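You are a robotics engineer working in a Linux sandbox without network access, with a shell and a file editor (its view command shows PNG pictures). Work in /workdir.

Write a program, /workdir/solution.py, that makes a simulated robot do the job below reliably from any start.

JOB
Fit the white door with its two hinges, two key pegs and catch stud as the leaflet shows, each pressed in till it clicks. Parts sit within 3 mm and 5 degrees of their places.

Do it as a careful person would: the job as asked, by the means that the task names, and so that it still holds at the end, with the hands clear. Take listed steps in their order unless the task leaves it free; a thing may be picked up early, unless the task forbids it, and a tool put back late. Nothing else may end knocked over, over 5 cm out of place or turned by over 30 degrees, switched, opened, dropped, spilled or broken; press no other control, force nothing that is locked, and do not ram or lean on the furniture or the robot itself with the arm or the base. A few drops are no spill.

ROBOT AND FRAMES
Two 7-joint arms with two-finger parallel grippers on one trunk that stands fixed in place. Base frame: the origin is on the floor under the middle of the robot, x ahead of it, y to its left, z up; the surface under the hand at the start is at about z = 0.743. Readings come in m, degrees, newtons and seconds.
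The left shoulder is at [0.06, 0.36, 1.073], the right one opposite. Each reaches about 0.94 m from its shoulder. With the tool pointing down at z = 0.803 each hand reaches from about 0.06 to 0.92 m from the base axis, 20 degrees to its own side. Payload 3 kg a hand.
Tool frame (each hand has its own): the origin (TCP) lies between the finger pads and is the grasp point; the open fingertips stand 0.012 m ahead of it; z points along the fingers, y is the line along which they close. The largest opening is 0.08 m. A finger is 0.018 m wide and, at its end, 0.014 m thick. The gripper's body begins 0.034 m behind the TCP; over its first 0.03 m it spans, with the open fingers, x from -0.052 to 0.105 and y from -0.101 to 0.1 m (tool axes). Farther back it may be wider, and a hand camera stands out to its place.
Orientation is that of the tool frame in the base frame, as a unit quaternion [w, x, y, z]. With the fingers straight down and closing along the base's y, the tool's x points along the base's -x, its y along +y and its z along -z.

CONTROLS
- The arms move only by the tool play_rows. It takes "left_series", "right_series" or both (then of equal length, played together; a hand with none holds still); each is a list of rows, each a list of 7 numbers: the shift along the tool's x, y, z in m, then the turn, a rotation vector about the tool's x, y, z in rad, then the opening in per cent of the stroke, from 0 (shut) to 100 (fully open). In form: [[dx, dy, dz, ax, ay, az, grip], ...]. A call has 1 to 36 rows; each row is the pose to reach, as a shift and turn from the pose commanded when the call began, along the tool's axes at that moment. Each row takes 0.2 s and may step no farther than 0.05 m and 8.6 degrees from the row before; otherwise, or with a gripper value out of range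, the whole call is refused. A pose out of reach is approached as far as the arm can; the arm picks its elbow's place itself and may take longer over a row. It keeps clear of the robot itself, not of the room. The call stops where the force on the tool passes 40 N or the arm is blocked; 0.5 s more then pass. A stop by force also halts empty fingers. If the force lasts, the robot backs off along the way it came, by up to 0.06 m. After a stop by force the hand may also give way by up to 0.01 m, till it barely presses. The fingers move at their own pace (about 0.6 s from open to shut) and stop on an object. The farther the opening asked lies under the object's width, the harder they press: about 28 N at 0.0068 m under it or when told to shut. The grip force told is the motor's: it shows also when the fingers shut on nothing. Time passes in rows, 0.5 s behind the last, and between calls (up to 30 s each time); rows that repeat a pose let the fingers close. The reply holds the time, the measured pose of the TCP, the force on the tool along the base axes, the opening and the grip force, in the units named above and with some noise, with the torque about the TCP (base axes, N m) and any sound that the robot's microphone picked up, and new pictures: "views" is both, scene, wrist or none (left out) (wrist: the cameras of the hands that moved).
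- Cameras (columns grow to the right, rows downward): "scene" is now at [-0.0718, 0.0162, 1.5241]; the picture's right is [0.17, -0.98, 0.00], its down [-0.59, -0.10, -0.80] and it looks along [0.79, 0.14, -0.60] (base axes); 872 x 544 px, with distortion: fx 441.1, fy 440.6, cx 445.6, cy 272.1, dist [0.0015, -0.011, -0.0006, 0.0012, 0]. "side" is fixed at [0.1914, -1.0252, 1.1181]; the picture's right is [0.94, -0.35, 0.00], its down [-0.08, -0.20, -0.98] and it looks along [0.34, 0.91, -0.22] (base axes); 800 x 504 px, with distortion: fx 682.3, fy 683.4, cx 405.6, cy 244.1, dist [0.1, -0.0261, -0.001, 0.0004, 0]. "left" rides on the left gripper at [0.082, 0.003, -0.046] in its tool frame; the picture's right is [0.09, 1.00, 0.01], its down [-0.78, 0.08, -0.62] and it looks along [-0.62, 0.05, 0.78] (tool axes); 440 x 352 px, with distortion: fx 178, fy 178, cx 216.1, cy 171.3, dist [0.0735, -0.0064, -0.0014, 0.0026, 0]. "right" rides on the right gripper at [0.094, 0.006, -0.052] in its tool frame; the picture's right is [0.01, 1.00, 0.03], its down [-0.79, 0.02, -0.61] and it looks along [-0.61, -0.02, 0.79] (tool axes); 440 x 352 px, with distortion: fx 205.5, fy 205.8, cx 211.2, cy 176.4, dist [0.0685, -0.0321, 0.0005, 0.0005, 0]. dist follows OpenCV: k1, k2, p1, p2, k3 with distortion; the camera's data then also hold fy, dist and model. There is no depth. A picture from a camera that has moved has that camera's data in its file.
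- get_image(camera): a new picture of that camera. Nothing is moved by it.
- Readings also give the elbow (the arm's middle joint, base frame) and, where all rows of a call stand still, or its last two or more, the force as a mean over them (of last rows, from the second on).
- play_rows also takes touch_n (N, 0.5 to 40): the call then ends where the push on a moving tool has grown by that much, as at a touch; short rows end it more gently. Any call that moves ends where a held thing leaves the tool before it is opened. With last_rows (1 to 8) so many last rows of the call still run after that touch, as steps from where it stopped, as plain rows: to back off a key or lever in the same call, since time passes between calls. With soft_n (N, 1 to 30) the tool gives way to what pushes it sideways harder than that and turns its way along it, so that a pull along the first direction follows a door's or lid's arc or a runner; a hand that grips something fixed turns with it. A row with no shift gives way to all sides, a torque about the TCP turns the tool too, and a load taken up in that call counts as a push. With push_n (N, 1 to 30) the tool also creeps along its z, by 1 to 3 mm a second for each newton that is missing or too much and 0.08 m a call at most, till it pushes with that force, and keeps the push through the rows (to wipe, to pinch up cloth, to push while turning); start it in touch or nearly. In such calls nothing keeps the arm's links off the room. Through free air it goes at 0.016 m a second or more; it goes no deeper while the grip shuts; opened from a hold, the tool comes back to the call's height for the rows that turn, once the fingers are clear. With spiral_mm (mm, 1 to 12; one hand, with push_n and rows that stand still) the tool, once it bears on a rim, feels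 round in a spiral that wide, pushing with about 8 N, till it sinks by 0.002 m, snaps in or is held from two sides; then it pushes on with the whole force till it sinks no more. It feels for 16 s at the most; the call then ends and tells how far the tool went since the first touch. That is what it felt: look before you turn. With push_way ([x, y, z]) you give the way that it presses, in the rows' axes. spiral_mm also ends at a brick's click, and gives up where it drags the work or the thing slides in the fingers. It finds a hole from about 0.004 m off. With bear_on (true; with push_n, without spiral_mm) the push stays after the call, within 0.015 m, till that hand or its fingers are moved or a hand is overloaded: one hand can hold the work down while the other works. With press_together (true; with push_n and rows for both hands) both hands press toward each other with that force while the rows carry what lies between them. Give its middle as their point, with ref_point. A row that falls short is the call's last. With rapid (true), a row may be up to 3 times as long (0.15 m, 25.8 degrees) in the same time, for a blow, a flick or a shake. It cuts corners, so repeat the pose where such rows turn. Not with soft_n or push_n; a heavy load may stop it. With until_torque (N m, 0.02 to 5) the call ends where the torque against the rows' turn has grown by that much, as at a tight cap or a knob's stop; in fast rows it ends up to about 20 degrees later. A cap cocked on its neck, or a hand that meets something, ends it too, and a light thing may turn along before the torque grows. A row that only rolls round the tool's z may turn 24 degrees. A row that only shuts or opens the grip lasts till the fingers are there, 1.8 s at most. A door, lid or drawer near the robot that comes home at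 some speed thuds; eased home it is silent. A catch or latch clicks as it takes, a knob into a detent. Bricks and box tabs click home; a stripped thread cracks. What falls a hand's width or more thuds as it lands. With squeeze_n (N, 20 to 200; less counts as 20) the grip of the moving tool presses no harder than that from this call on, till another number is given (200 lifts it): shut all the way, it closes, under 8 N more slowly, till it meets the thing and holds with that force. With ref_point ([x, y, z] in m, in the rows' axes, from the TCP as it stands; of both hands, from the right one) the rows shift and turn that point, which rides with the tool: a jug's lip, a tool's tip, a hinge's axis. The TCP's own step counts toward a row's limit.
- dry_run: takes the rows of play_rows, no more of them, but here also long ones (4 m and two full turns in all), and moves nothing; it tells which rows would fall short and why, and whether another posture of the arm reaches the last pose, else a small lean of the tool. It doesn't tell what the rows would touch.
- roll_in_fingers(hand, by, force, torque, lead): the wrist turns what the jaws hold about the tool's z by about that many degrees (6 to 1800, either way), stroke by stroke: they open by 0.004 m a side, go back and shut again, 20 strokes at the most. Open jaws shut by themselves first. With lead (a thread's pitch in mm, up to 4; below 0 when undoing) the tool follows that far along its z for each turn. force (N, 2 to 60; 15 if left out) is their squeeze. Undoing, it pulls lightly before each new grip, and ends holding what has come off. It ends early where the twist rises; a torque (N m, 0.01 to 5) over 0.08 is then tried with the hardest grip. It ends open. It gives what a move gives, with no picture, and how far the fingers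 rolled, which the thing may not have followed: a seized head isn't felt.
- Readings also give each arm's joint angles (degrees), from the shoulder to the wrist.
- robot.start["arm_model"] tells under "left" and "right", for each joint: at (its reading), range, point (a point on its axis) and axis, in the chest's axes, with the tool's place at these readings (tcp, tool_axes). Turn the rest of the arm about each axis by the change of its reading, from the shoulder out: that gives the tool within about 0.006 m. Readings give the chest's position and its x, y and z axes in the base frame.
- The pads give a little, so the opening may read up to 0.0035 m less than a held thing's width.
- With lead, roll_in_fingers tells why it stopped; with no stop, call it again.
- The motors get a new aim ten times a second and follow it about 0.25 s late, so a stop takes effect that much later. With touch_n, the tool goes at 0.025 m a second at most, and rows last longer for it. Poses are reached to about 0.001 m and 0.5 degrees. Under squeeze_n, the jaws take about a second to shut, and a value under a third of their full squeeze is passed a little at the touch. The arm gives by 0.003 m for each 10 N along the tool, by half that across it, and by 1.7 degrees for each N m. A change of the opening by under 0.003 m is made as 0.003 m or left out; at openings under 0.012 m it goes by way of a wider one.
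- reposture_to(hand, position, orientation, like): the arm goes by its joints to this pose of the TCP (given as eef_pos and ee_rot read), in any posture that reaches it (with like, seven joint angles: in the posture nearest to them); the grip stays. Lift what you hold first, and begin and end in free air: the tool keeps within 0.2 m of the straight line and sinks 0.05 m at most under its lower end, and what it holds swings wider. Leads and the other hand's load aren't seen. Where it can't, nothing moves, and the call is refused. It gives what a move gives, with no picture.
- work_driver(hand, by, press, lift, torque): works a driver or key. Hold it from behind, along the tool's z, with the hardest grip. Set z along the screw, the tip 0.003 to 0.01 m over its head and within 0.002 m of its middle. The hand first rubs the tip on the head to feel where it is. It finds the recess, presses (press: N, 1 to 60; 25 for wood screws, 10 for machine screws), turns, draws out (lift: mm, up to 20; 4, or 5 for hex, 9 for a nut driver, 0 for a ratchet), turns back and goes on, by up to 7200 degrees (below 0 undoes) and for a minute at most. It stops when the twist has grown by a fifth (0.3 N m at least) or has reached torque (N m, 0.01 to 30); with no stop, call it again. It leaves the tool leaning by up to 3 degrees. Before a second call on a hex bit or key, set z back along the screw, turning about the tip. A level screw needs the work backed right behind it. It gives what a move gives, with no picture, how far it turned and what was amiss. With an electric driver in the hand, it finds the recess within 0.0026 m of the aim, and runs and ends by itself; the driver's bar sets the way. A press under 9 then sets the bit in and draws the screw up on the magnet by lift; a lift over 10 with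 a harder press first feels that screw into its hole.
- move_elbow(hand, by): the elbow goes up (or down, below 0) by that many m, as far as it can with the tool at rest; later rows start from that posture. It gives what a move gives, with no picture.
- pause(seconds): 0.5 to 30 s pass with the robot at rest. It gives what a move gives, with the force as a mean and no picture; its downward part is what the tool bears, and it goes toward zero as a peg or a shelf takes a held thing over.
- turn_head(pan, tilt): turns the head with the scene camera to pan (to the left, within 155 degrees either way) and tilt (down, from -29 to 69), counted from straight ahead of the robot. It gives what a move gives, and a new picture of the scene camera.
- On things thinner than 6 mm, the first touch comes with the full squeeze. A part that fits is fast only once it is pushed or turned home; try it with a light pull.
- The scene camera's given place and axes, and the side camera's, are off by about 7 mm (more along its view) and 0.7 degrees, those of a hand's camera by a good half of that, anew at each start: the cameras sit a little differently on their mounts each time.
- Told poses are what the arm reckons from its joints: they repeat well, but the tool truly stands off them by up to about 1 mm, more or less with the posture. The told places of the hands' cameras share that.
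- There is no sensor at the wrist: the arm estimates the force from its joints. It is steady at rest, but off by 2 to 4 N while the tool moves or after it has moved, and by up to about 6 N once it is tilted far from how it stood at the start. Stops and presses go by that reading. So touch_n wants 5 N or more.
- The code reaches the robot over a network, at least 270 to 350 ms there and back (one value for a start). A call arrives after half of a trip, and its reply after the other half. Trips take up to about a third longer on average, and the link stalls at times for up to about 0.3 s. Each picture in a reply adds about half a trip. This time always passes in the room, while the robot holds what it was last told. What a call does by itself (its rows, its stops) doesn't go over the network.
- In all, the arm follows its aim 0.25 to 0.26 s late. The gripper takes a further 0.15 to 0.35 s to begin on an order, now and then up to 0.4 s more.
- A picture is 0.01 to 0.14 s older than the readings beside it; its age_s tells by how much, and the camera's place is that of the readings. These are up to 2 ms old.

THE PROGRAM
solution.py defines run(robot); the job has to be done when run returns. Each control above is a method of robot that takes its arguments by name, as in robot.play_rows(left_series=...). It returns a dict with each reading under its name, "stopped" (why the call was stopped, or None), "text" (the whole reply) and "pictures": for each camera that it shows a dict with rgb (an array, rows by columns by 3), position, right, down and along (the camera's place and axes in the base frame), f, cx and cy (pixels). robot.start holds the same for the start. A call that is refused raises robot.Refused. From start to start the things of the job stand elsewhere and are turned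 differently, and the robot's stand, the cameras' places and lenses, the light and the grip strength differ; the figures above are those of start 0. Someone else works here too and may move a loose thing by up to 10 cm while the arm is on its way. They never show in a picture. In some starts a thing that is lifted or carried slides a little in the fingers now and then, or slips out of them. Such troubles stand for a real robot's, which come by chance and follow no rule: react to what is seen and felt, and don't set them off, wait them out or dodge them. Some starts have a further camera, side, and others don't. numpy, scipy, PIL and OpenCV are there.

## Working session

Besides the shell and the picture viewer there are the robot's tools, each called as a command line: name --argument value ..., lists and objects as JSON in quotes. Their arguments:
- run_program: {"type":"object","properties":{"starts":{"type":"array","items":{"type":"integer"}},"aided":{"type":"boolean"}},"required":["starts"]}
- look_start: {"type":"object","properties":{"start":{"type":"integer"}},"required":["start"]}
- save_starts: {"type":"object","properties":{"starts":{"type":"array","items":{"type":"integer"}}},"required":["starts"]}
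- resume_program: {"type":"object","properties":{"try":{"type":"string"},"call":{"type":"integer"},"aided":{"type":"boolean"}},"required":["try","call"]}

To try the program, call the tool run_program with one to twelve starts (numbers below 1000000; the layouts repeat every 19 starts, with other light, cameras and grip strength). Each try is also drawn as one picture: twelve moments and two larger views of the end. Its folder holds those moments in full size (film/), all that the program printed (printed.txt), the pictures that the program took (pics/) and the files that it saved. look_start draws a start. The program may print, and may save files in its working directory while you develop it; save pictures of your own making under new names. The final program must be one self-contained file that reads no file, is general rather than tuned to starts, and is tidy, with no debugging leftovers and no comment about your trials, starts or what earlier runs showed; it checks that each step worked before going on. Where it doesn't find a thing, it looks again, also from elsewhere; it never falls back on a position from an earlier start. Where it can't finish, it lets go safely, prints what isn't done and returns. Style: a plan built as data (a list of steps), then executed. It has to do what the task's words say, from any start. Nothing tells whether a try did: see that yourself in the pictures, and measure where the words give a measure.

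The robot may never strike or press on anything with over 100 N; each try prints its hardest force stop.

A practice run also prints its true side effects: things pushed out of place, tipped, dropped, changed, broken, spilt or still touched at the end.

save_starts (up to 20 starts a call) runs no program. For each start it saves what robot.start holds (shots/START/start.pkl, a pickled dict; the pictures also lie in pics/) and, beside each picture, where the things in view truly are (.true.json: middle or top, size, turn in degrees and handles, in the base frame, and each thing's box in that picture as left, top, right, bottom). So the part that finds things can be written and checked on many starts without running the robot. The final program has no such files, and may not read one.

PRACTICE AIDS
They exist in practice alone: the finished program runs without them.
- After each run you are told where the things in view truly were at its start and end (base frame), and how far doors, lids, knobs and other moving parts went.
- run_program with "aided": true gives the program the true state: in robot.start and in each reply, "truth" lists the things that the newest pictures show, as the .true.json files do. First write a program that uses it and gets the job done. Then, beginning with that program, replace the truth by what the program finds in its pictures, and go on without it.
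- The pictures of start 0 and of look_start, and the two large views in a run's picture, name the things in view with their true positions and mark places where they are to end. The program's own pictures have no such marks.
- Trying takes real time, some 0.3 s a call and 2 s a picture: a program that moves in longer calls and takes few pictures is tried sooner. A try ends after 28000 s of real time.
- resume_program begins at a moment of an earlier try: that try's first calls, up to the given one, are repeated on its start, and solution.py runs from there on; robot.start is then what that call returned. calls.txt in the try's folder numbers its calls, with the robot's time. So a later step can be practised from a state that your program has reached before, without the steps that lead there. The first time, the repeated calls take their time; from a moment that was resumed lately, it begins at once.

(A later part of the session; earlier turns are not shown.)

```bash
cd /workdir && cat dev/res.sh && wc -l src/*.py && tail -5 dev/bg/o1.txt && grep -cE 'FAIL|TROUBLE|SHORT' dev/bg/o1.txt; grep -E 'FAIL|TROUBLE|SHORT' dev/bg/o1.txt | head -40; ps aux | grep fake | head
```

```text
#!/bin/bash
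for d in /workdir/runs/$1*; do echo "== $(basename $d)"; grep -E "${2:-!!|RESULT|^[a-zA-Z]}" $d/notes.txt | cut -c1-200; done
  130 src/a_base.py
  150 src/b_kit.py
  387 src/c_arm.py
  175 src/d_view.py
  315 src/e_find.py
  132 src/f_cell.py
  203 src/g_grips.py
  292 src/h_skills.py
   41 src/i_main.py
 1825 total
79 ok high 0.19
80 ok high 0.15
81 ok high 0.19
82 ok high 0.15
83 FAIL high 0.00 inge0(-56,291,89) inge0(150,301,134) peg0(145,-378,129) peg0(38,-400,135) stud0(168,-137,64) [] TROUBLE fit the catch stud: neither hand gets at the catch stud [] TROUBLE fit the catch stud: neither hand gets at the catch stud [] TROUBLE fit the catch stud: neither hand gets at the catch stud LEFT inge0(-56,291,89) inge0(150,301,134) peg0(145,-378,129) peg0(38,-400,135) stud0(168,-137,64)
2
78 FAIL high 0.10 inge0(-16,377,-173) inge0(132,296,-155) peg0(162,-273,-61) peg0(128,-368,-145) stud0(-74,-374,-46) [r:w16z20a60/0] [r:w13z31a118/0 l:w13z30a30/0] [] TROUBLE fit the near key peg: neither hand gets at the key peg [] TROUBLE fit the near key peg: neither hand gets at the key peg [] TROUBLE fit the near key peg: neither hand gets at the key peg LEFT inge0(-16,377,-173) inge0(132,296,-155) peg0(162,-273,-61)
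83 FAIL high 0.00 inge0(-56,291,89) inge0(150,301,134) peg0(145,-378,129) peg0(38,-400,135) stud0(168,-137,64) [] TROUBLE fit the catch stud: neither hand gets at the catch stud [] TROUBLE fit the catch stud: neither hand gets at the catch stud [] TROUBLE fit the catch stud: neither hand gets at the catch stud LEFT inge0(-56,291,89) inge0(150,301,134) peg0(145,-378,129) peg0(38,-400,135) stud0(168,-137,64)
agent     6119  0.0  0.0   4320  2672 ?        S    06:14   0:00 grep fake
```

```bash
cd /workdir && cat src/a_base.py src/b_kit.py src/c_arm.py
```

```text
"""Fits a key cupboard door with its catch stud, two key pegs and two cup hinges.

All work is reckoned in the bench frame, which is measured anew from the door's holes:
its origin is on the table under the door's middle, x points to the hinge side, z up.
A part's own frame has z along its axis, from the end that goes into the door.
"""
import itertools
import re
from dataclasses import dataclass, replace

import cv2
import numpy as np
from scipy import ndimage
from scipy.optimize import least_squares
from scipy.spatial.transform import Rotation

MM = 0.001
X, Y, Z = np.eye(3)


class Trouble(Exception):
    """A step did not go as planned."""


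# ---------------------------------------------------------------- geometry

def shift(x=0.0, y=0.0, z=0.0):
    pose = np.eye(4)
    pose[:3, 3] = x, y, z
    return pose


def turn(axis, degrees):
    pose = np.eye(4)
    pose[:3, :3] = cv2.Rodrigues(np.asarray(axis, float) * np.radians(degrees))[0]
    return pose


def nudge(six):
    """The pose made of a shift in mm and a rotation vector in degrees."""
    pose = turn(six[3:], 1.0)
    pose[:3, 3] = np.asarray(six[:3]) * MM
    return pose


def inverse(pose):
    return np.linalg.inv(pose)


def apply(pose, points):
    """Points (n, 3) carried by one pose, or by each pose of a stack."""
    points = np.asarray(points, float)
    if pose.ndim == 2:
        return points @ pose[:3, :3].T + pose[:3, 3]
    return points @ pose[:, :3, :3].transpose(0, 2, 1) + pose[:, None, :3, 3]


def rotvec(pose):
    return Rotation.from_matrix(pose[..., :3, :3]).as_rotvec()


def length(vectors):
    return np.linalg.norm(vectors, axis=-1)


def heading(vector):
    return np.degrees(np.arctan2(vector[1], vector[0]))


def angle_between(a, b):
    return np.degrees(np.arccos(np.clip(np.dot(a, b) / (length(a) * length(b)), -1, 1)))


def gap(a, b):
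    """Distance in m and angle in degrees between two poses."""
    return length(a[:3, 3] - b[:3, 3]), np.degrees(length(rotvec(inverse(a) @ b)))


@dataclass
class Box:
    pose: np.ndarray
    half: np.ndarray

    @staticmethod
    def spanning(xs, ys, zs):
        """The box between the given bounds in mm."""
        bounds = np.array([xs, ys, zs], float) * MM
        return Box(shift(*bounds.mean(1)), np.ptp(bounds, axis=1) / 2)

    def moved(self, pose):
        return Box(pose @ self.pose, self.half)

    def grown(self, by):
        return Box(self.pose, self.half + by)

    def corners(self):
        return apply(self.pose, np.array(list(itertools.product((-1, 1), repeat=3))) * self.half)

    def skin(self, spacing):
        """Points that cover the box's surface."""
        ticks = [np.linspace(-1, 1, int(np.ceil(2 * h / spacing)) + 1) for h in self.half]
        grid = np.array(list(itertools.product(*ticks)))
        return apply(self.pose, grid[np.abs(grid).max(1) == 1] * self.half)

    def distance(self, points):
        out = np.abs((points - self.pose[:3, 3]) @ self.pose[:3, :3]) - self.half
        deepest = np.maximum(np.maximum(out[..., 0], out[..., 1]), out[..., 2])
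        out = np.maximum(out, 0)
        return np.sqrt(np.einsum('...i,...i', out, out)) + np.minimum(deepest, 0)

    def hides(self, eye, points):
        """Which of the points lie in or behind the box as seen from the eye."""
        start = (eye - self.pose[:3, 3]) @ self.pose[:3, :3]
        way = (points - eye) @ self.pose[:3, :3] + 1e-12
        a, b = (-self.half - start) / way, (self.half - start) / way
        enters, leaves = np.minimum(a, b).max(-1), np.maximum(a, b).min(-1)
        return (enters < leaves) & (enters < 1) & (leaves > 0)


def clearance(points, boxes, radii=0.0, cap=0.05):
    """For each set of spheres (sets, n, 3), its least distance from the boxes, up to the cap."""
    least = np.full(len(points), cap)
    middle = points.mean(1)
    reach = (length(points - middle[:, None]) + radii).max(1)
    for box in boxes:
        near = np.flatnonzero(box.distance(middle) - reach < least)
        if len(near):
            least[near] = np.minimum(least[near], (box.distance(points[near]) - radii).min(1))
    return least


# ---------------------------------------------------------------- the door, its bench and the fittings

DOOR_TOP = 18 * MM
PANEL_TOP = 12 * MM
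STUD_HOLE = (-102, 0, 7)
PEG_HOLES = [(35, 0, 10), (-35, 0, 10)]
CUP_HOLES = [(102.5, -130, 35), (102.5, 130, 35)]
DOWEL_HOLES = [(x - 8, y + side, 8) for x, y, _ in CUP_HOLES for side in (-26, 26)]
HOLES = np.array([STUD_HOLE, *PEG_HOLES, *CUP_HOLES, *DOWEL_HOLES]) * MM

TABLE_HEIGHT = 0.743
TABLE_FRONT = -0.2
TABLE = Box.spanning((-205, 600), (-1500, 520), (-60, 0))
WORK_AREA = Box.spanning((-205, 300), (-500, 500), (0, 40))
DOOR = Box.spanning((-125, 125), (-200, 200), (0, 18))
PANELS = Box.spanning((-125, 125), (-200, 200), (0, PANEL_TOP / MM))
RAILS = ([Box.spanning(xs, (-200, 200), (0, 18)) for xs in ((-125, -75), (75, 125))]
         + [Box.spanning((-125, 125), ys, (0, 18)) for ys in ((-200, -150), (-28, 28), (150, 200))])
JIG = ([Box.spanning((86 * a, 141 * a), (161 * b, 216 * b), (0, 11.5)) for a in (-1, 1) for b in (-1, 1)]
       + [Box.spanning((-75, 75), (-312, -268), (0, 18))])
ROOM = [Box.spanning((-1500, 900), (490, 900), (-700, 1500)),
        Box.spanning((420, 900), (-1500, 900), (-700, 1500)),
        Box.spanning((-150, 600), (-1500, -640), (0, 200)),
        Box.spanning((120, 600), (-1500, -560), (0, 320))]

LEAFLET_LEAN = 27
LEAFLET = Box.spanning((0, 150), (-210, 210), (0, 297)).moved(turn(Y, LEAFLET_LEAN))


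def turned_pieces(profile, x=0.0, y=0.0):
    """The convex pieces of a round body with the given (height, diameter) profile in mm."""
    angles = np.linspace(0, 2 * np.pi, 20, endpoint=False)
    rings = [np.stack([x + d / 2 * np.cos(angles), y + d / 2 * np.sin(angles), z + 0 * angles], 1) * MM
             for z, d in profile]
    return [np.vstack(pair) for pair in zip(rings, rings[1:]) if pair[0][0, 2] != pair[1][0, 2]]


def wire(corners):
    """Points along a line with these corners in mm, each followed by the line's direction there."""
    sides = np.diff(np.array(corners, float), axis=0)
    run = np.r_[0, np.cumsum(length(sides))]
    marks = np.arange(run[-1] % 3 / 2 + 1.5, run[-1] - 1, 3)
    side = np.searchsorted(run, marks) - 1
    along = sides[side] / length(sides[side])[:, None]
    return np.hstack([(np.array(corners)[side] + along * (marks - run[side])[:, None]) * MM, along])


def circle(radius):
    return [(radius * np.cos(angle), radius * np.sin(angle)) for angle in np.linspace(0, 2 * np.pi, 49)]


@dataclass(eq=False)
class Kind:
    """A kind of fitting. Its rests are the poses in which it can stay: the usual one, standing, then rare ones."""
    name: str
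    pieces: list
    rests: list
    tall: float
    sunk: float

    def __post_init__(self):
        self.points = np.vstack(self.pieces)
        self.middle = np.array([0, 0, self.tall / 2])
        self.boxes = [Box(shift(*(p.min(0) + p.max(0)) / 2), np.ptp(p, axis=0) / 2) for p in self.pieces]
        centred = [rest @ shift(*-self.middle) for rest in self.rests]
        self.rests = [shift(z=-apply(rest, self.points)[:, 2].min()) @ rest for rest in centred]

    def resting(self, x, y, yaw, rest=0):
        """The pose in which it comes to lie there, level or across a step."""
        poses = turn(Z, yaw) @ PITCHES @ self.rests[rest]
        poses[:, :3, 3] = (x, y, 0) - poses[:, :3, :3] @ self.middle
        points = apply(poses, self.points)
        heights = (floor_under(points[0]) - points[..., 2]).max(1)
        return shift(z=heights.min()) @ poses[heights.argmin()]

    def seat(self, hole):
        return shift(hole[0] * MM, hole[1] * MM, DOOR_TOP - self.sunk)


def floor_under(points):
    """Height of what lies under each point."""
    flat = points * (1, 1, 0) + 0.005 * Z
    return np.max([(box.distance(flat) < -0.002) * 2 * box.half[2] for box in (PANELS, *RAILS, *JIG)], axis=0)


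LYING, STANDING = 0, 1
PITCHES = np.array([turn(Y, side * pitch) for pitch in (0, 4, 7, 11, 15, 20) for side in (-1, 1)])
STUD = Kind('catch stud',
            turned_pieces([(0, 3.7), (2, 6.7), (11, 6.7), (11, 16), (22.5, 16), (22.5, 6.5), (27, 6.5),
                           (30, 10.5), (37, 3)]),
            [turn(Y, -90)], 37 * MM, 11 * MM)
PEG = Kind('key peg',
           turned_pieces([(0, 6), (2.5, 9.7), (12, 9.7), (12, 18), (15, 18), (21, 13), (41, 13), (46, 21),
                          (49.5, 21), (53, 13)]),
           [turn(Y, -87.3), turn(Y, 180)], 53 * MM, 12 * MM)
HINGE = Kind('cup hinge',
             [Box.spanning((0.5, 15.5), (-8.5, 8.5), (26, 87)).skin(0.006),
              Box.spanning((3, 13), (-6, 6), (13, 26)).corners(),
              np.vstack([p for y in (-26, 26) for p in turned_pieces([(11.5, 16), (13, 16)], -8, y)]),
              *turned_pieces([(0, 31), (2, 34), (13, 34)]),
              *[np.vstack(turned_pieces([(2.5, 5), (4.5, 7.5), (11.5, 7.5)], -8, y)) for y in (-26, 26)]],
             [turn(Y, -pitch) @ turn(Z, roll) for pitch, roll in
              ((102.5, 0), (0, 0), (91, 180), (109, 90), (109, -90), (90, 144), (90, -144))], 87 * MM, 11.5 * MM)
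ARM_SECTION = [(0.9, -8.4), (0.9, 8.4), (15, 8.4), (15, -8.4), (0.9, -8.4)]
WING = [(-17, 17), (-16.5, 26), (-12, 32), (-7.5, 34), (1, 27), (4, 17)]
HINGE_EDGES = np.vstack([wire(line) for line in (
    *([(x, y, 27), (x, y, 87)] for x, y in ARM_SECTION[1:]),
    *([(x, y, z) for x, y in ARM_SECTION] for z in (26.9, 86.8)),
    *([(x, y, 13), (x, y, 26)] for x in (2, 11.6) for y in (-5.6, 5.6)),
    *([(x, y, z) for x, y in circle(16.6)] for z in (0.8, 12.5)),
    *([(x, side * y, 12.5) for x, y in WING] for side in (-1, 1)),
    *([(-8, y - 3.7, 11), (-8, y - 3.7, 3), (-8, y + 3.7, 3), (-8, y + 3.7, 11)] for y in (-26, 26)),
    *([(0, y, z + screw) for y, z in circle(3.5)] for screw in (45.3, 71.3)))])
HINGE_CORE = [Box.spanning((1.1, 14.8), (-8.2, 8.2), (27.1, 86.6)), Box.spanning((2.2, 11.4), (-5.4, 5.4), (10, 27)),
              Box.spanning((-15, 0), (-27, 27), (11.5, 12.3)),
              *(Box.spanning((-15.7, 15.7), (-4.2, 4.2), (1, 12)).moved(turn(Z, yaw)) for yaw in range(0, 180, 30))]
COUNTS = {STUD: 1, PEG: 2, HINGE: 2}


@dataclass(eq=False)
class Part:
    kind: Kind
    pose: np.ndarray
    rest: int = 0
    score: float = 0.0
    risk: float = 0.0
    home: bool = False

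    @property
    def middle(self):
        return apply(self.pose, self.kind.middle)

    def boxes(self):
        return [box.moved(self.pose) for box in self.kind.boxes]

    def skin(self):
        return np.vstack([box.skin(0.01) for box in self.boxes()])


def rested(part):
    """The part as it would rest at its place."""
    yaw = heading((part.pose @ inverse(part.kind.rests[part.rest]))[:3, 0])
    return replace(part, pose=part.kind.resting(*part.middle[:2], yaw, part.rest))


def strayed(part, other):
    """How far apart the ends of two placings of a part are."""
    ends = [[0, 0, 0], [0, 0, part.kind.tall]] + [[0, 0.03, 0]] * (part.kind is HINGE)
    return length(apply(part.pose, ends) - apply(other.pose, ends)).max()

# ---------------------------------------------------------------- the arms

STROKE = 0.08
FINGERTIP = 12 * MM
PAD_MIDDLE = 3 * MM
FLOOR_GAP = 1.3 * MM
SNUG = 0.4 * MM
HOVER = 0.045
TOUCH = 7
HAND_BODY = [Box.spanning((-21, 21), (-102, 102), (-50, -34)),
             Box.spanning((-31, 31), (-104, 104), (-145, -50)),
             Box.spanning((-52, -25), (-17, 17), (-85, -47))]
HAND_CAMERA = [Box.spanning((-12, 12), (-13, 13), (-12, 12)).moved(shift(0.0935, 0, -0.0675) @ turn(Y, -35)),
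               Box.spanning((0, 60), (-6, 6), (-5, 5)).moved(shift(0.03, 0, -0.095) @ turn(Y, -22))]
HAND_SKIN = np.vstack([box.skin(0.016) for box in HAND_BODY + HAND_CAMERA])
HAND_SKIN = HAND_SKIN[np.min([box.distance(HAND_SKIN) for box in HAND_BODY], axis=0) > -MM]
DOWN = np.diag([-1.0, 1.0, -1.0, 1.0])
EASY_POSTURE = (15.0, 30.0, 0.0, 100.0, 0.0, 50.0, -45.0)
SWIVELS = (0.0, -30.0, 30.0, -60.0, 60.0)


def finger_boxes(opening):
    inner = opening / MM / 2
    return [box for s in (-1, 1) for box in (
        Box.spanning((-9, 9), (s * inner, s * (inner + 14)), (-7, 12)),
        Box.spanning((-10.5, 10.5), (s * (inner + 4), s * (inner + 20)), (-17, -7)),
        Box.spanning((-10.5, 10.5), (s * (inner + 2), s * (inner + 27)), (-34, -17)))]


FINGER_SKINS = [np.vstack([box.skin(0.011 if k else 0.005) for k, box in enumerate(finger)])
                for finger in (finger_boxes(0)[:3], finger_boxes(0)[3:])]


def attitude(yaw, tilt=0.0, lean=0.0):
    """Fingers down, turned by yaw; tilt swings them away from the camera, lean sideways."""
    return turn(Z, yaw) @ turn(X, lean) @ turn(Y, -tilt) @ DOWN


def from_above(pose):
    return [shift(z=HOVER) @ pose, pose]


@dataclass(eq=False)
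class Reach:
    """Tool poses to go through: freely to the first, then in straight lines, with the fingers so far open."""
    cost: float
    way: list
    opening: float
    note: object = None
    posture: np.ndarray = None


class Arm:
    """One arm: its kinematics, what it may bump into, and its moves, in the bench frame."""

    def __init__(self, cell, name):
        self.cell, self.name = cell, name
        start = cell.robot.start
        model = start['arm_model'][name]
        self.at, self.limits = np.array(model['at']), np.array(model['range']).T
        self.points, self.axes = np.array(model['point']), np.array(model['axis'])
        self.axes /= length(self.axes)[:, None]
        self.spin = np.array([np.cross(np.eye(3), axis) for axis in self.axes])
        self.chest = shift(*start['chest position'])
        self.chest[:3, :3] = np.transpose(start['chest axes'])
        self.tool = shift(*model['tcp'])
        self.tool[:3, :3] = Rotation.from_matrix(np.transpose(model['tool_axes'])).as_matrix()
        self.side = 1 if name == 'left' else -1
        self.bench = np.eye(4)
        self.lens_fix = np.eye(4)
        self.opening = STROKE
        self.load = None
        self.white = None
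        picture = start['pictures'].get(name) or cell.robot.get_image(camera=name)['pictures'][name]
        self.told_lens = inverse(self.pose) @ told_camera(picture)
        self.home = self.joints

    # readings

    def reading(self, key):
        return self.cell.state[f'{self.name}_{key}']

    @property
    def pose(self):
        pose = shift(*self.reading('eef_pos'))
        pose[:3, :3] = Rotation.from_quat(np.roll(self.reading('ee_rot'), -1)).as_matrix()
        return inverse(self.bench) @ pose

    @property
    def joints(self):
        return np.array(self.reading('joint angles'))

    @property
    def force(self):
        return self.bench[:3, :3].T @ self.reading('ft_force')

    @property
    def lens(self):
        return self.told_lens @ self.lens_fix

    @property
    def other(self):
        return self.cell.arms['right' if self.name == 'left' else 'left']

    @property
    def shoulder(self):
        return apply(inverse(self.bench) @ self.chest, self.points[0])
< truncated lines 389-409 >
... how far they keep from the joints' ends (below 0: no solution)."""
        joints = np.array(joints, float)
        low, high = self.limits[0] + 4, self.limits[1] - 4
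        low[3] = 29
        for k in range(rounds + 1):
            poses, points, axes = self.chain(joints)
            miss = np.hstack([goals[:, :3, 3] - poses[:, :3, 3], 0.3 * rotvec(
                goals[:, :3, :3] @ poses[:, :3, :3].transpose(0, 2, 1))])
            if k == rounds:
                break
            miss *= np.minimum(1, 0.15 / (length(miss) + 1e-9))[:, None]
            rates = np.concatenate([np.cross(axes, poses[:, None, :3, 3] - points), 0.3 * axes], 2)
            pull = np.zeros_like(joints)
            if swivel is not None and k < rounds - 4:
                pull[:, 2] = np.clip(0.5 * np.radians(swivel - joints[:, 2]), -0.3, 0.3)
                miss -= np.einsum('njk,nj->nk', rates, pull)
            gram = rates.transpose(0, 2, 1) @ rates + 2e-4 * np.eye(6)
            step = pull + (rates @ np.linalg.solve(gram, miss[..., None]))[..., 0]
            joints += np.degrees(step * np.minimum(1, 0.6 / (np.abs(step).max(1) + 1e-9))[:, None])
            if swivel is not None:
                middle = self.limits[:, 6].mean()
                joints[:, 6] = (joints[:, 6] - middle + 180) % 360 + middle - 180
            joints[:, :6] = np.clip(joints[:, :6], low[:6], high[:6])
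        room = np.minimum(joints - low, high - joints).min(1)
        return joints, np.where(length(miss) < MM, room - 1, -1)

    # collisions

    def links(self, joints):
        """Spheres that cover the arm's links: centres (n, k, 3) and radii."""
        poses, p, a = self.chain(joints)
        back = -poses[:, :3, 2]
        inward = -self.side * a[:, 5]
        bend = p[:, 5] + self.side * 0.384 * a[:, 4]
        spheres = [(p[:, 1] + s * (p[:, 2] - p[:, 1]), 0.07) for s in (0.4, 0.6, 0.8)]
        spheres += [(p[:, 3] + s * a[:, 3], 0.068) for s in (-0.055, 0, 0.055)]
        spheres += [(bend + s * (p[:, 5] - bend), 0.065) for s in (0.2, 0.4)]
        spheres += [(bend + s * (p[:, 5] - bend) + out * inward, 0.052)
                    for s, out in ((0.55, 0.05), (0.7, 0.075), (0.85, 0.08), (1, 0.08), (1, 0.03), (1, -0.005))]
        spheres += [(poses[:, :3, 3] + s * back, 0.052) for s in (0.14, 0.19, 0.245)]
        spheres += [((poses[:, :3, 3] + 0.207 * back + p[:, 5]) / 2, 0.055)]
        return np.stack([c for c, _ in spheres], 1), np.array([r for _, r in spheres]), poses

    def bulk(self, joints):
        """The links' spheres with coarse ones for the hand."""
        centres, radii, poses = self.links(joints)
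        hand = [[0, y, -0.075] for y in (-0.07, -0.025, 0.025, 0.07)] + [[0, y, -0.01] for y in (-0.04, 0, 0.04)]
        hand = apply(poses, np.vstack([hand, HAND_CAMERA[0].pose[:3, 3]]))
        return np.concatenate([centres, hand], 1), np.r_[radii, [0.055] * 4, [0.028] * 4]

    def screens(self, margin):
        return [box.grown(margin).moved(self.pose) for box in HAND_BODY + finger_boxes(self.reading('width'))]

    @staticmethod
    def hand_room(poses, openings, boxes):
        """Clearance of the fingers and of the hand's body at each pose."""
        spread = poses[:, None, :3, 1] * np.reshape(openings, (-1, 1, 1)) / 2
        fingers = [clearance(apply(poses, skin) + side * spread, boxes) for side, skin in zip((-1, 1), FINGER_SKINS)]
        return np.minimum(*fingers), clearance(apply(poses, HAND_SKIN), boxes, cap=0.03)

    def link_room(self, joints, boxes):
        """Clearance of the links from the boxes and of the whole arm from the other one."""
        centres, radii = self.bulk(joints)
        others, other_radii = self.other.bulk(self.other.joints if self.other.load else self.other.home)
        apart = (length(centres[:, :, None] - others[0]) - radii[:, None] - other_radii).min((1, 2))
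        return np.minimum(clearance(centres[:, :-8], boxes, radii[:-8]), apart - 0.015)

    def rate(self, reaches, boxes, margin):
        """Those of the reaches that are feasible, each with its best posture and with its awkwardness added."""
        ways = np.array([reach.way for reach in reaches])
        wrists = ways[..., :3, 3] - 0.207 * ways[..., :3, 2]
        chosen = np.flatnonzero((length(wrists - self.shoulder).max(1) < 0.81) & (wrists[..., 2].min(1) > 0.07))
        if not len(chosen):
            return []
        openings = np.repeat([reaches[k].opening for k in chosen], ways.shape[1])
        fingers, body = (room.reshape(len(chosen), -1).min(1)
                         for room in self.hand_room(ways[chosen].reshape(-1, 4, 4), openings, boxes))
        clear = (fingers >= margin) & (body >= max(margin, 0.004))
        chosen, cramped = chosen[clear], 60 * np.maximum(0, 0.02 - body[clear])
        if not len(chosen):
            return []
        swivels, ways = np.tile(SWIVELS, len(chosen)), np.repeat(ways[chosen], len(SWIVELS), axis=0)
        postures, room = self.solve(ways[:, 0], np.tile(EASY_POSTURE, (len(ways), 1)), 32, swivels)
        joints, free = postures, self.link_room(postures, boxes)
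        for k in range(1, ways.shape[1]):
            joints, more = self.solve(ways[:, k], joints, 8)
            room, free = np.minimum(room, more), np.minimum(free, self.link_room(joints, boxes))
        costs = 0.05 * np.maximum(0, 25 - room) + 40 * np.maximum(0, 0.045 - free) + 0.006 * np.abs(swivels)
        costs = np.where((room < 0) | (free < 0.012), np.inf, costs).reshape(len(chosen), -1) + cramped[:, None]
        return [replace(reaches[k], cost=reaches[k].cost + row.min(), posture=some[row.argmin()])
                for k, row, some in zip(chosen, costs, postures.reshape(len(chosen), -1, 7)) if row.min() < np.inf]

    def feasible(self, reaches, boxes, margin, enough=None):
        """The feasible reaches, the best first; all of them, or so many as are enough."""
        reaches, found = sorted(reaches, key=lambda reach: reach.cost), []
        for first in range(0, len(reaches), 120):
            if len(found) == enough and reaches[first].cost + 0.5 > found[-1].cost:
                break
            found += self.rate(reaches[first:first + 120], boxes, margin)
            found = sorted(found, key=lambda reach: reach.cost)[:enough]
        return found

    def choose(self, reaches, boxes, margin):
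        """The best of the reaches from the present posture."""
        found = self.feasible(reaches, boxes, margin, 5)
        if not found:
            raise Trouble(f'the {self.name} hand cannot get there')
        return min(found, key=self.effort)

    def effort(self, reach):
        return reach.cost + 0.003 * length(reach.posture - self.joints)

    def way_is_free(self, stops, boxes, growth):
        """Whether the joints can go straight from posture to posture, keeping a load near its line.

        Where there is little room at the way's ends, it has to grow by `growth` of the distance from them.
        """
        legs = [np.linspace(a, b, int(np.abs(b - a).max() / 2) + 3) for a, b in zip(stops, stops[1:])]
        joints = np.vstack(legs)
        poses = self.chain(joints)[0]
        track = poses[:, :3, 3]
        gone = np.r_[0, np.cumsum(length(np.diff(track, axis=0)))]

        def enough(room, wanted, growth):
            near_ends = np.minimum(room[0] + growth * gone, room[-1] + growth * (gone[-1] - gone))
            return (room >= np.minimum(wanted, near_ends - 0.003)).all()

        if self.load:
            for leg in np.split(track, np.cumsum([len(leg) for leg in legs])[:-1]):
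                if length(leg - np.linspace(leg[0], leg[-1], len(leg))).max() > 0.04:
                    return False
            if not enough(clearance(apply(poses, self.load.skin()), boxes), 0.025, growth):
                return False
        return (enough(self.link_room(joints, boxes), 0.015, 0)
                and all(enough(room, 0.018, growth) for room in self.hand_room(poses, self.reading('width'), boxes)))

    def route(self, end, boxes):
        """Postures that lead to the given one through free air, as low as may be."""
        start = self.joints
        if self.way_is_free([start, end], boxes, 0.1):
            return [end]
        first, last = self.chain([start, end])[0][:, :3, 3]
        for (growth, swivel), height, back in itertools.product(((0.1, None), (0, None), (0, 0), (0, -30), (0, 30)),
                                                                (0, 0.03, 0.06, 0.1, 0.16, 0.26), (0, 0.06, 0.14)):
            for shares in ([0.5], [0.15, 0.5, 0.85], [0, 0.25, 0.5, 0.75, 1]):
                between = start + np.outer(shares, end - start)
                poses = self.chain(between)[0]
                poses[:, :3, 3] = first + np.outer(shares, last - first) + (-back, -0.6 * back * (self.side > 0), height)
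                if self.load:
                    poses[:, 0, 3] = np.maximum(poses[:, 0, 3], TABLE_FRONT + 0.08)
                vias, room = self.solve(poses, between, 16, swivel)
                if room.min() >= 0 and self.way_is_free([start, *vias, end], boxes, growth):
                    return [*vias, end]
        raise Trouble(f'there is no free way for the {self.name} arm')

    # moves

    def call(self, control, **arguments):
        state = self.cell.call(control, **arguments)
        if self.load and ('left the tool' in (state['stopped'] or '') or self.reading('width') < 0.003):
            name, self.load = self.load.kind.name, None
            raise Trouble(f'the {name} has slipped out of the fingers')
        return state

    def swing(self, joints, splits=2):
        """Goes by the joints to the posture, in shorter legs where the robot finds no way."""
        goal = self.chain(joints)[0][0]
        pose = self.bench @ goal
        try:
            self.call('reposture_to', hand=self.name, position=pose[:3, 3].tolist(), like=joints.tolist(),
                      orientation=np.roll(Rotation.from_matrix(pose[:3, :3]).as_quat(), 1).tolist())
        except self.cell.robot.Refused:
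            if splits:
                self.swing((self.joints + joints) / 2, splits - 1)
                self.swing(joints, splits - 1)
            else:
                self.move(goal, touch_n=2 * TOUCH)
        if gap(self.pose, goal)[0] > 0.01:
            raise Trouble(f'the {self.name} arm did not get through: {self.cell.state["stopped"]}')

    def travel(self, posture):
        """Goes through free air to the posture; the other arm, if it is idle, makes room first."""
        if not self.other.load and posture is not self.home:
            self.other.park()
        for joints in self.route(posture, self.cell.obstacles()):
            self.swing(joints)

    def park(self):
        if np.abs(self.joints - self.home).max() > 10:
            self.travel(self.home)

    def move(self, goal=None, opening=None, pace=0.02, wait=0, **options):
        """Goes straight to the goal by at most `pace` a row, then waits for so many rows."""
        if opening is not None:
            self.opening = float(np.clip(opening, 0, STROKE))
        step = np.eye(4) if goal is None else inverse(self.pose) @ goal
        whole = np.r_[step[:3, 3], rotvec(step)]
        count = min(36 - wait, int(max(length(whole[:3]) / pace, length(whole[3:]) / 0.1)) + 1)
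        rows = [[*(whole * min(1, (k + 1) / count)).tolist(), 100 * self.opening / STROKE]
                for k in range(count + wait)]
        return self.call('play_rows', **{f'{self.name}_series': rows}, **options)

    def can_spread(self, pose, *openings):
        """Whether the fingers are free at that pose from one opening to the other."""
        return self.hand_room(np.tile(pose, (9, 1, 1)), np.linspace(*openings, 9), self.cell.obstacles())[0].min() > 0.004

    def spread(self, opening):
        """Sets the empty fingers to that opening, high enough for them to be free."""
        width = self.reading('width')
        if abs(opening - width) > 0.002:
            rise = next(rise for rise in itertools.count(0, 0.02) if self.can_spread(shift(z=rise) @ self.pose, width, opening) or rise > 0.1)
            if rise:
                self.move(shift(z=rise) @ self.pose, pace=0.008)
            self.move(opening=opening)

    def shut(self, width):
        """Shuts the fingers on a thing of that width, in small steps till they bear on it."""
        steps = [*np.arange(self.opening - 0.0035, width - 0.004, -0.0035), 0, 0, 0]
        self.opening = 0.0
        self.call('play_rows', **{f'{self.name}_series': [[0] * 6 + [100 * s / STROKE] for s in steps]})

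    def push(self, force, rows, slant=0.25, **options):
        """Pushes down with that force; the slant makes up for how the arm gives, away from its shoulder."""
        inward = (self.shoulder - self.pose[:3, 3]) * (1, 1, 0)
        way = self.pose[:3, :3].T @ (slant * inward / length(inward) - Z)
        self.move(wait=rows - 1, push_n=force, push_way=(way / length(way)).tolist(), **options)

    def lower(self, goal, early, beyond):
        """Feels its way down to the goal, slowly from `early` above it to `beyond` it; tells whether it touched."""
        if self.pose[2, 3] > goal[2, 3] + early:
            if self.move(shift(z=early) @ goal, pace=0.004, touch_n=TOUCH)['stopped']:
                return True
        return bool(self.move(shift(z=-beyond) @ goal, pace=MM, touch_n=TOUCH - 1)['stopped'])

    def snap(self, margin=0.0015):
        picture = self.move(wait=1, views='wrist')['pictures'][self.name]
        screens = self.screens(margin) + self.other.screens(0.005) + [box.moved(self.other.pose) for box in HAND_CAMERA]
        return View(picture, inverse(self.bench) @ told_camera(picture) @ self.lens_fix, screens)

    def look(self, target, distance, yaw=0.0, tilt=0.0, offset=10.0):
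        """Takes a picture of the target, from as near to the wished attitude as is feasible.

        The target shows `offset` degrees above the picture's middle, away from the fingers.
        """
        reaches = []
        aim = self.lens[:3, :3] @ turn(X, offset)[:3, 2]
        for more, swing, tip, lean in itertools.product((1, 1.2, 1.5), range(-180, 180, 15),
                                                        (-15, 0, 12, 25, 40), (-25, 0, 25)):
            pose = shift(*target) @ attitude(yaw + swing, tilt + tip, lean) @ shift(
                *-(self.lens[:3, 3] + aim * distance * more))
            cost = abs(swing) / 20 + abs(tip) / 12 + abs(lean) / 15 + 6 * (more - 1)
            reaches.append(Reach(cost, [pose], self.reading('width')))
        eyes = np.array([apply(reach.way[0], self.lens[:3, 3]) for reach in reaches])
        for box in self.cell.obstacles():
            if box.distance(target) > 0.025:
                for k in np.flatnonzero(box.grown(0.008).hides(target, eyes)):
                    reaches[k].cost += 5
        self.travel(self.choose(reaches, self.cell.obstacles(), 0.02).posture)
        return self.snap()
```

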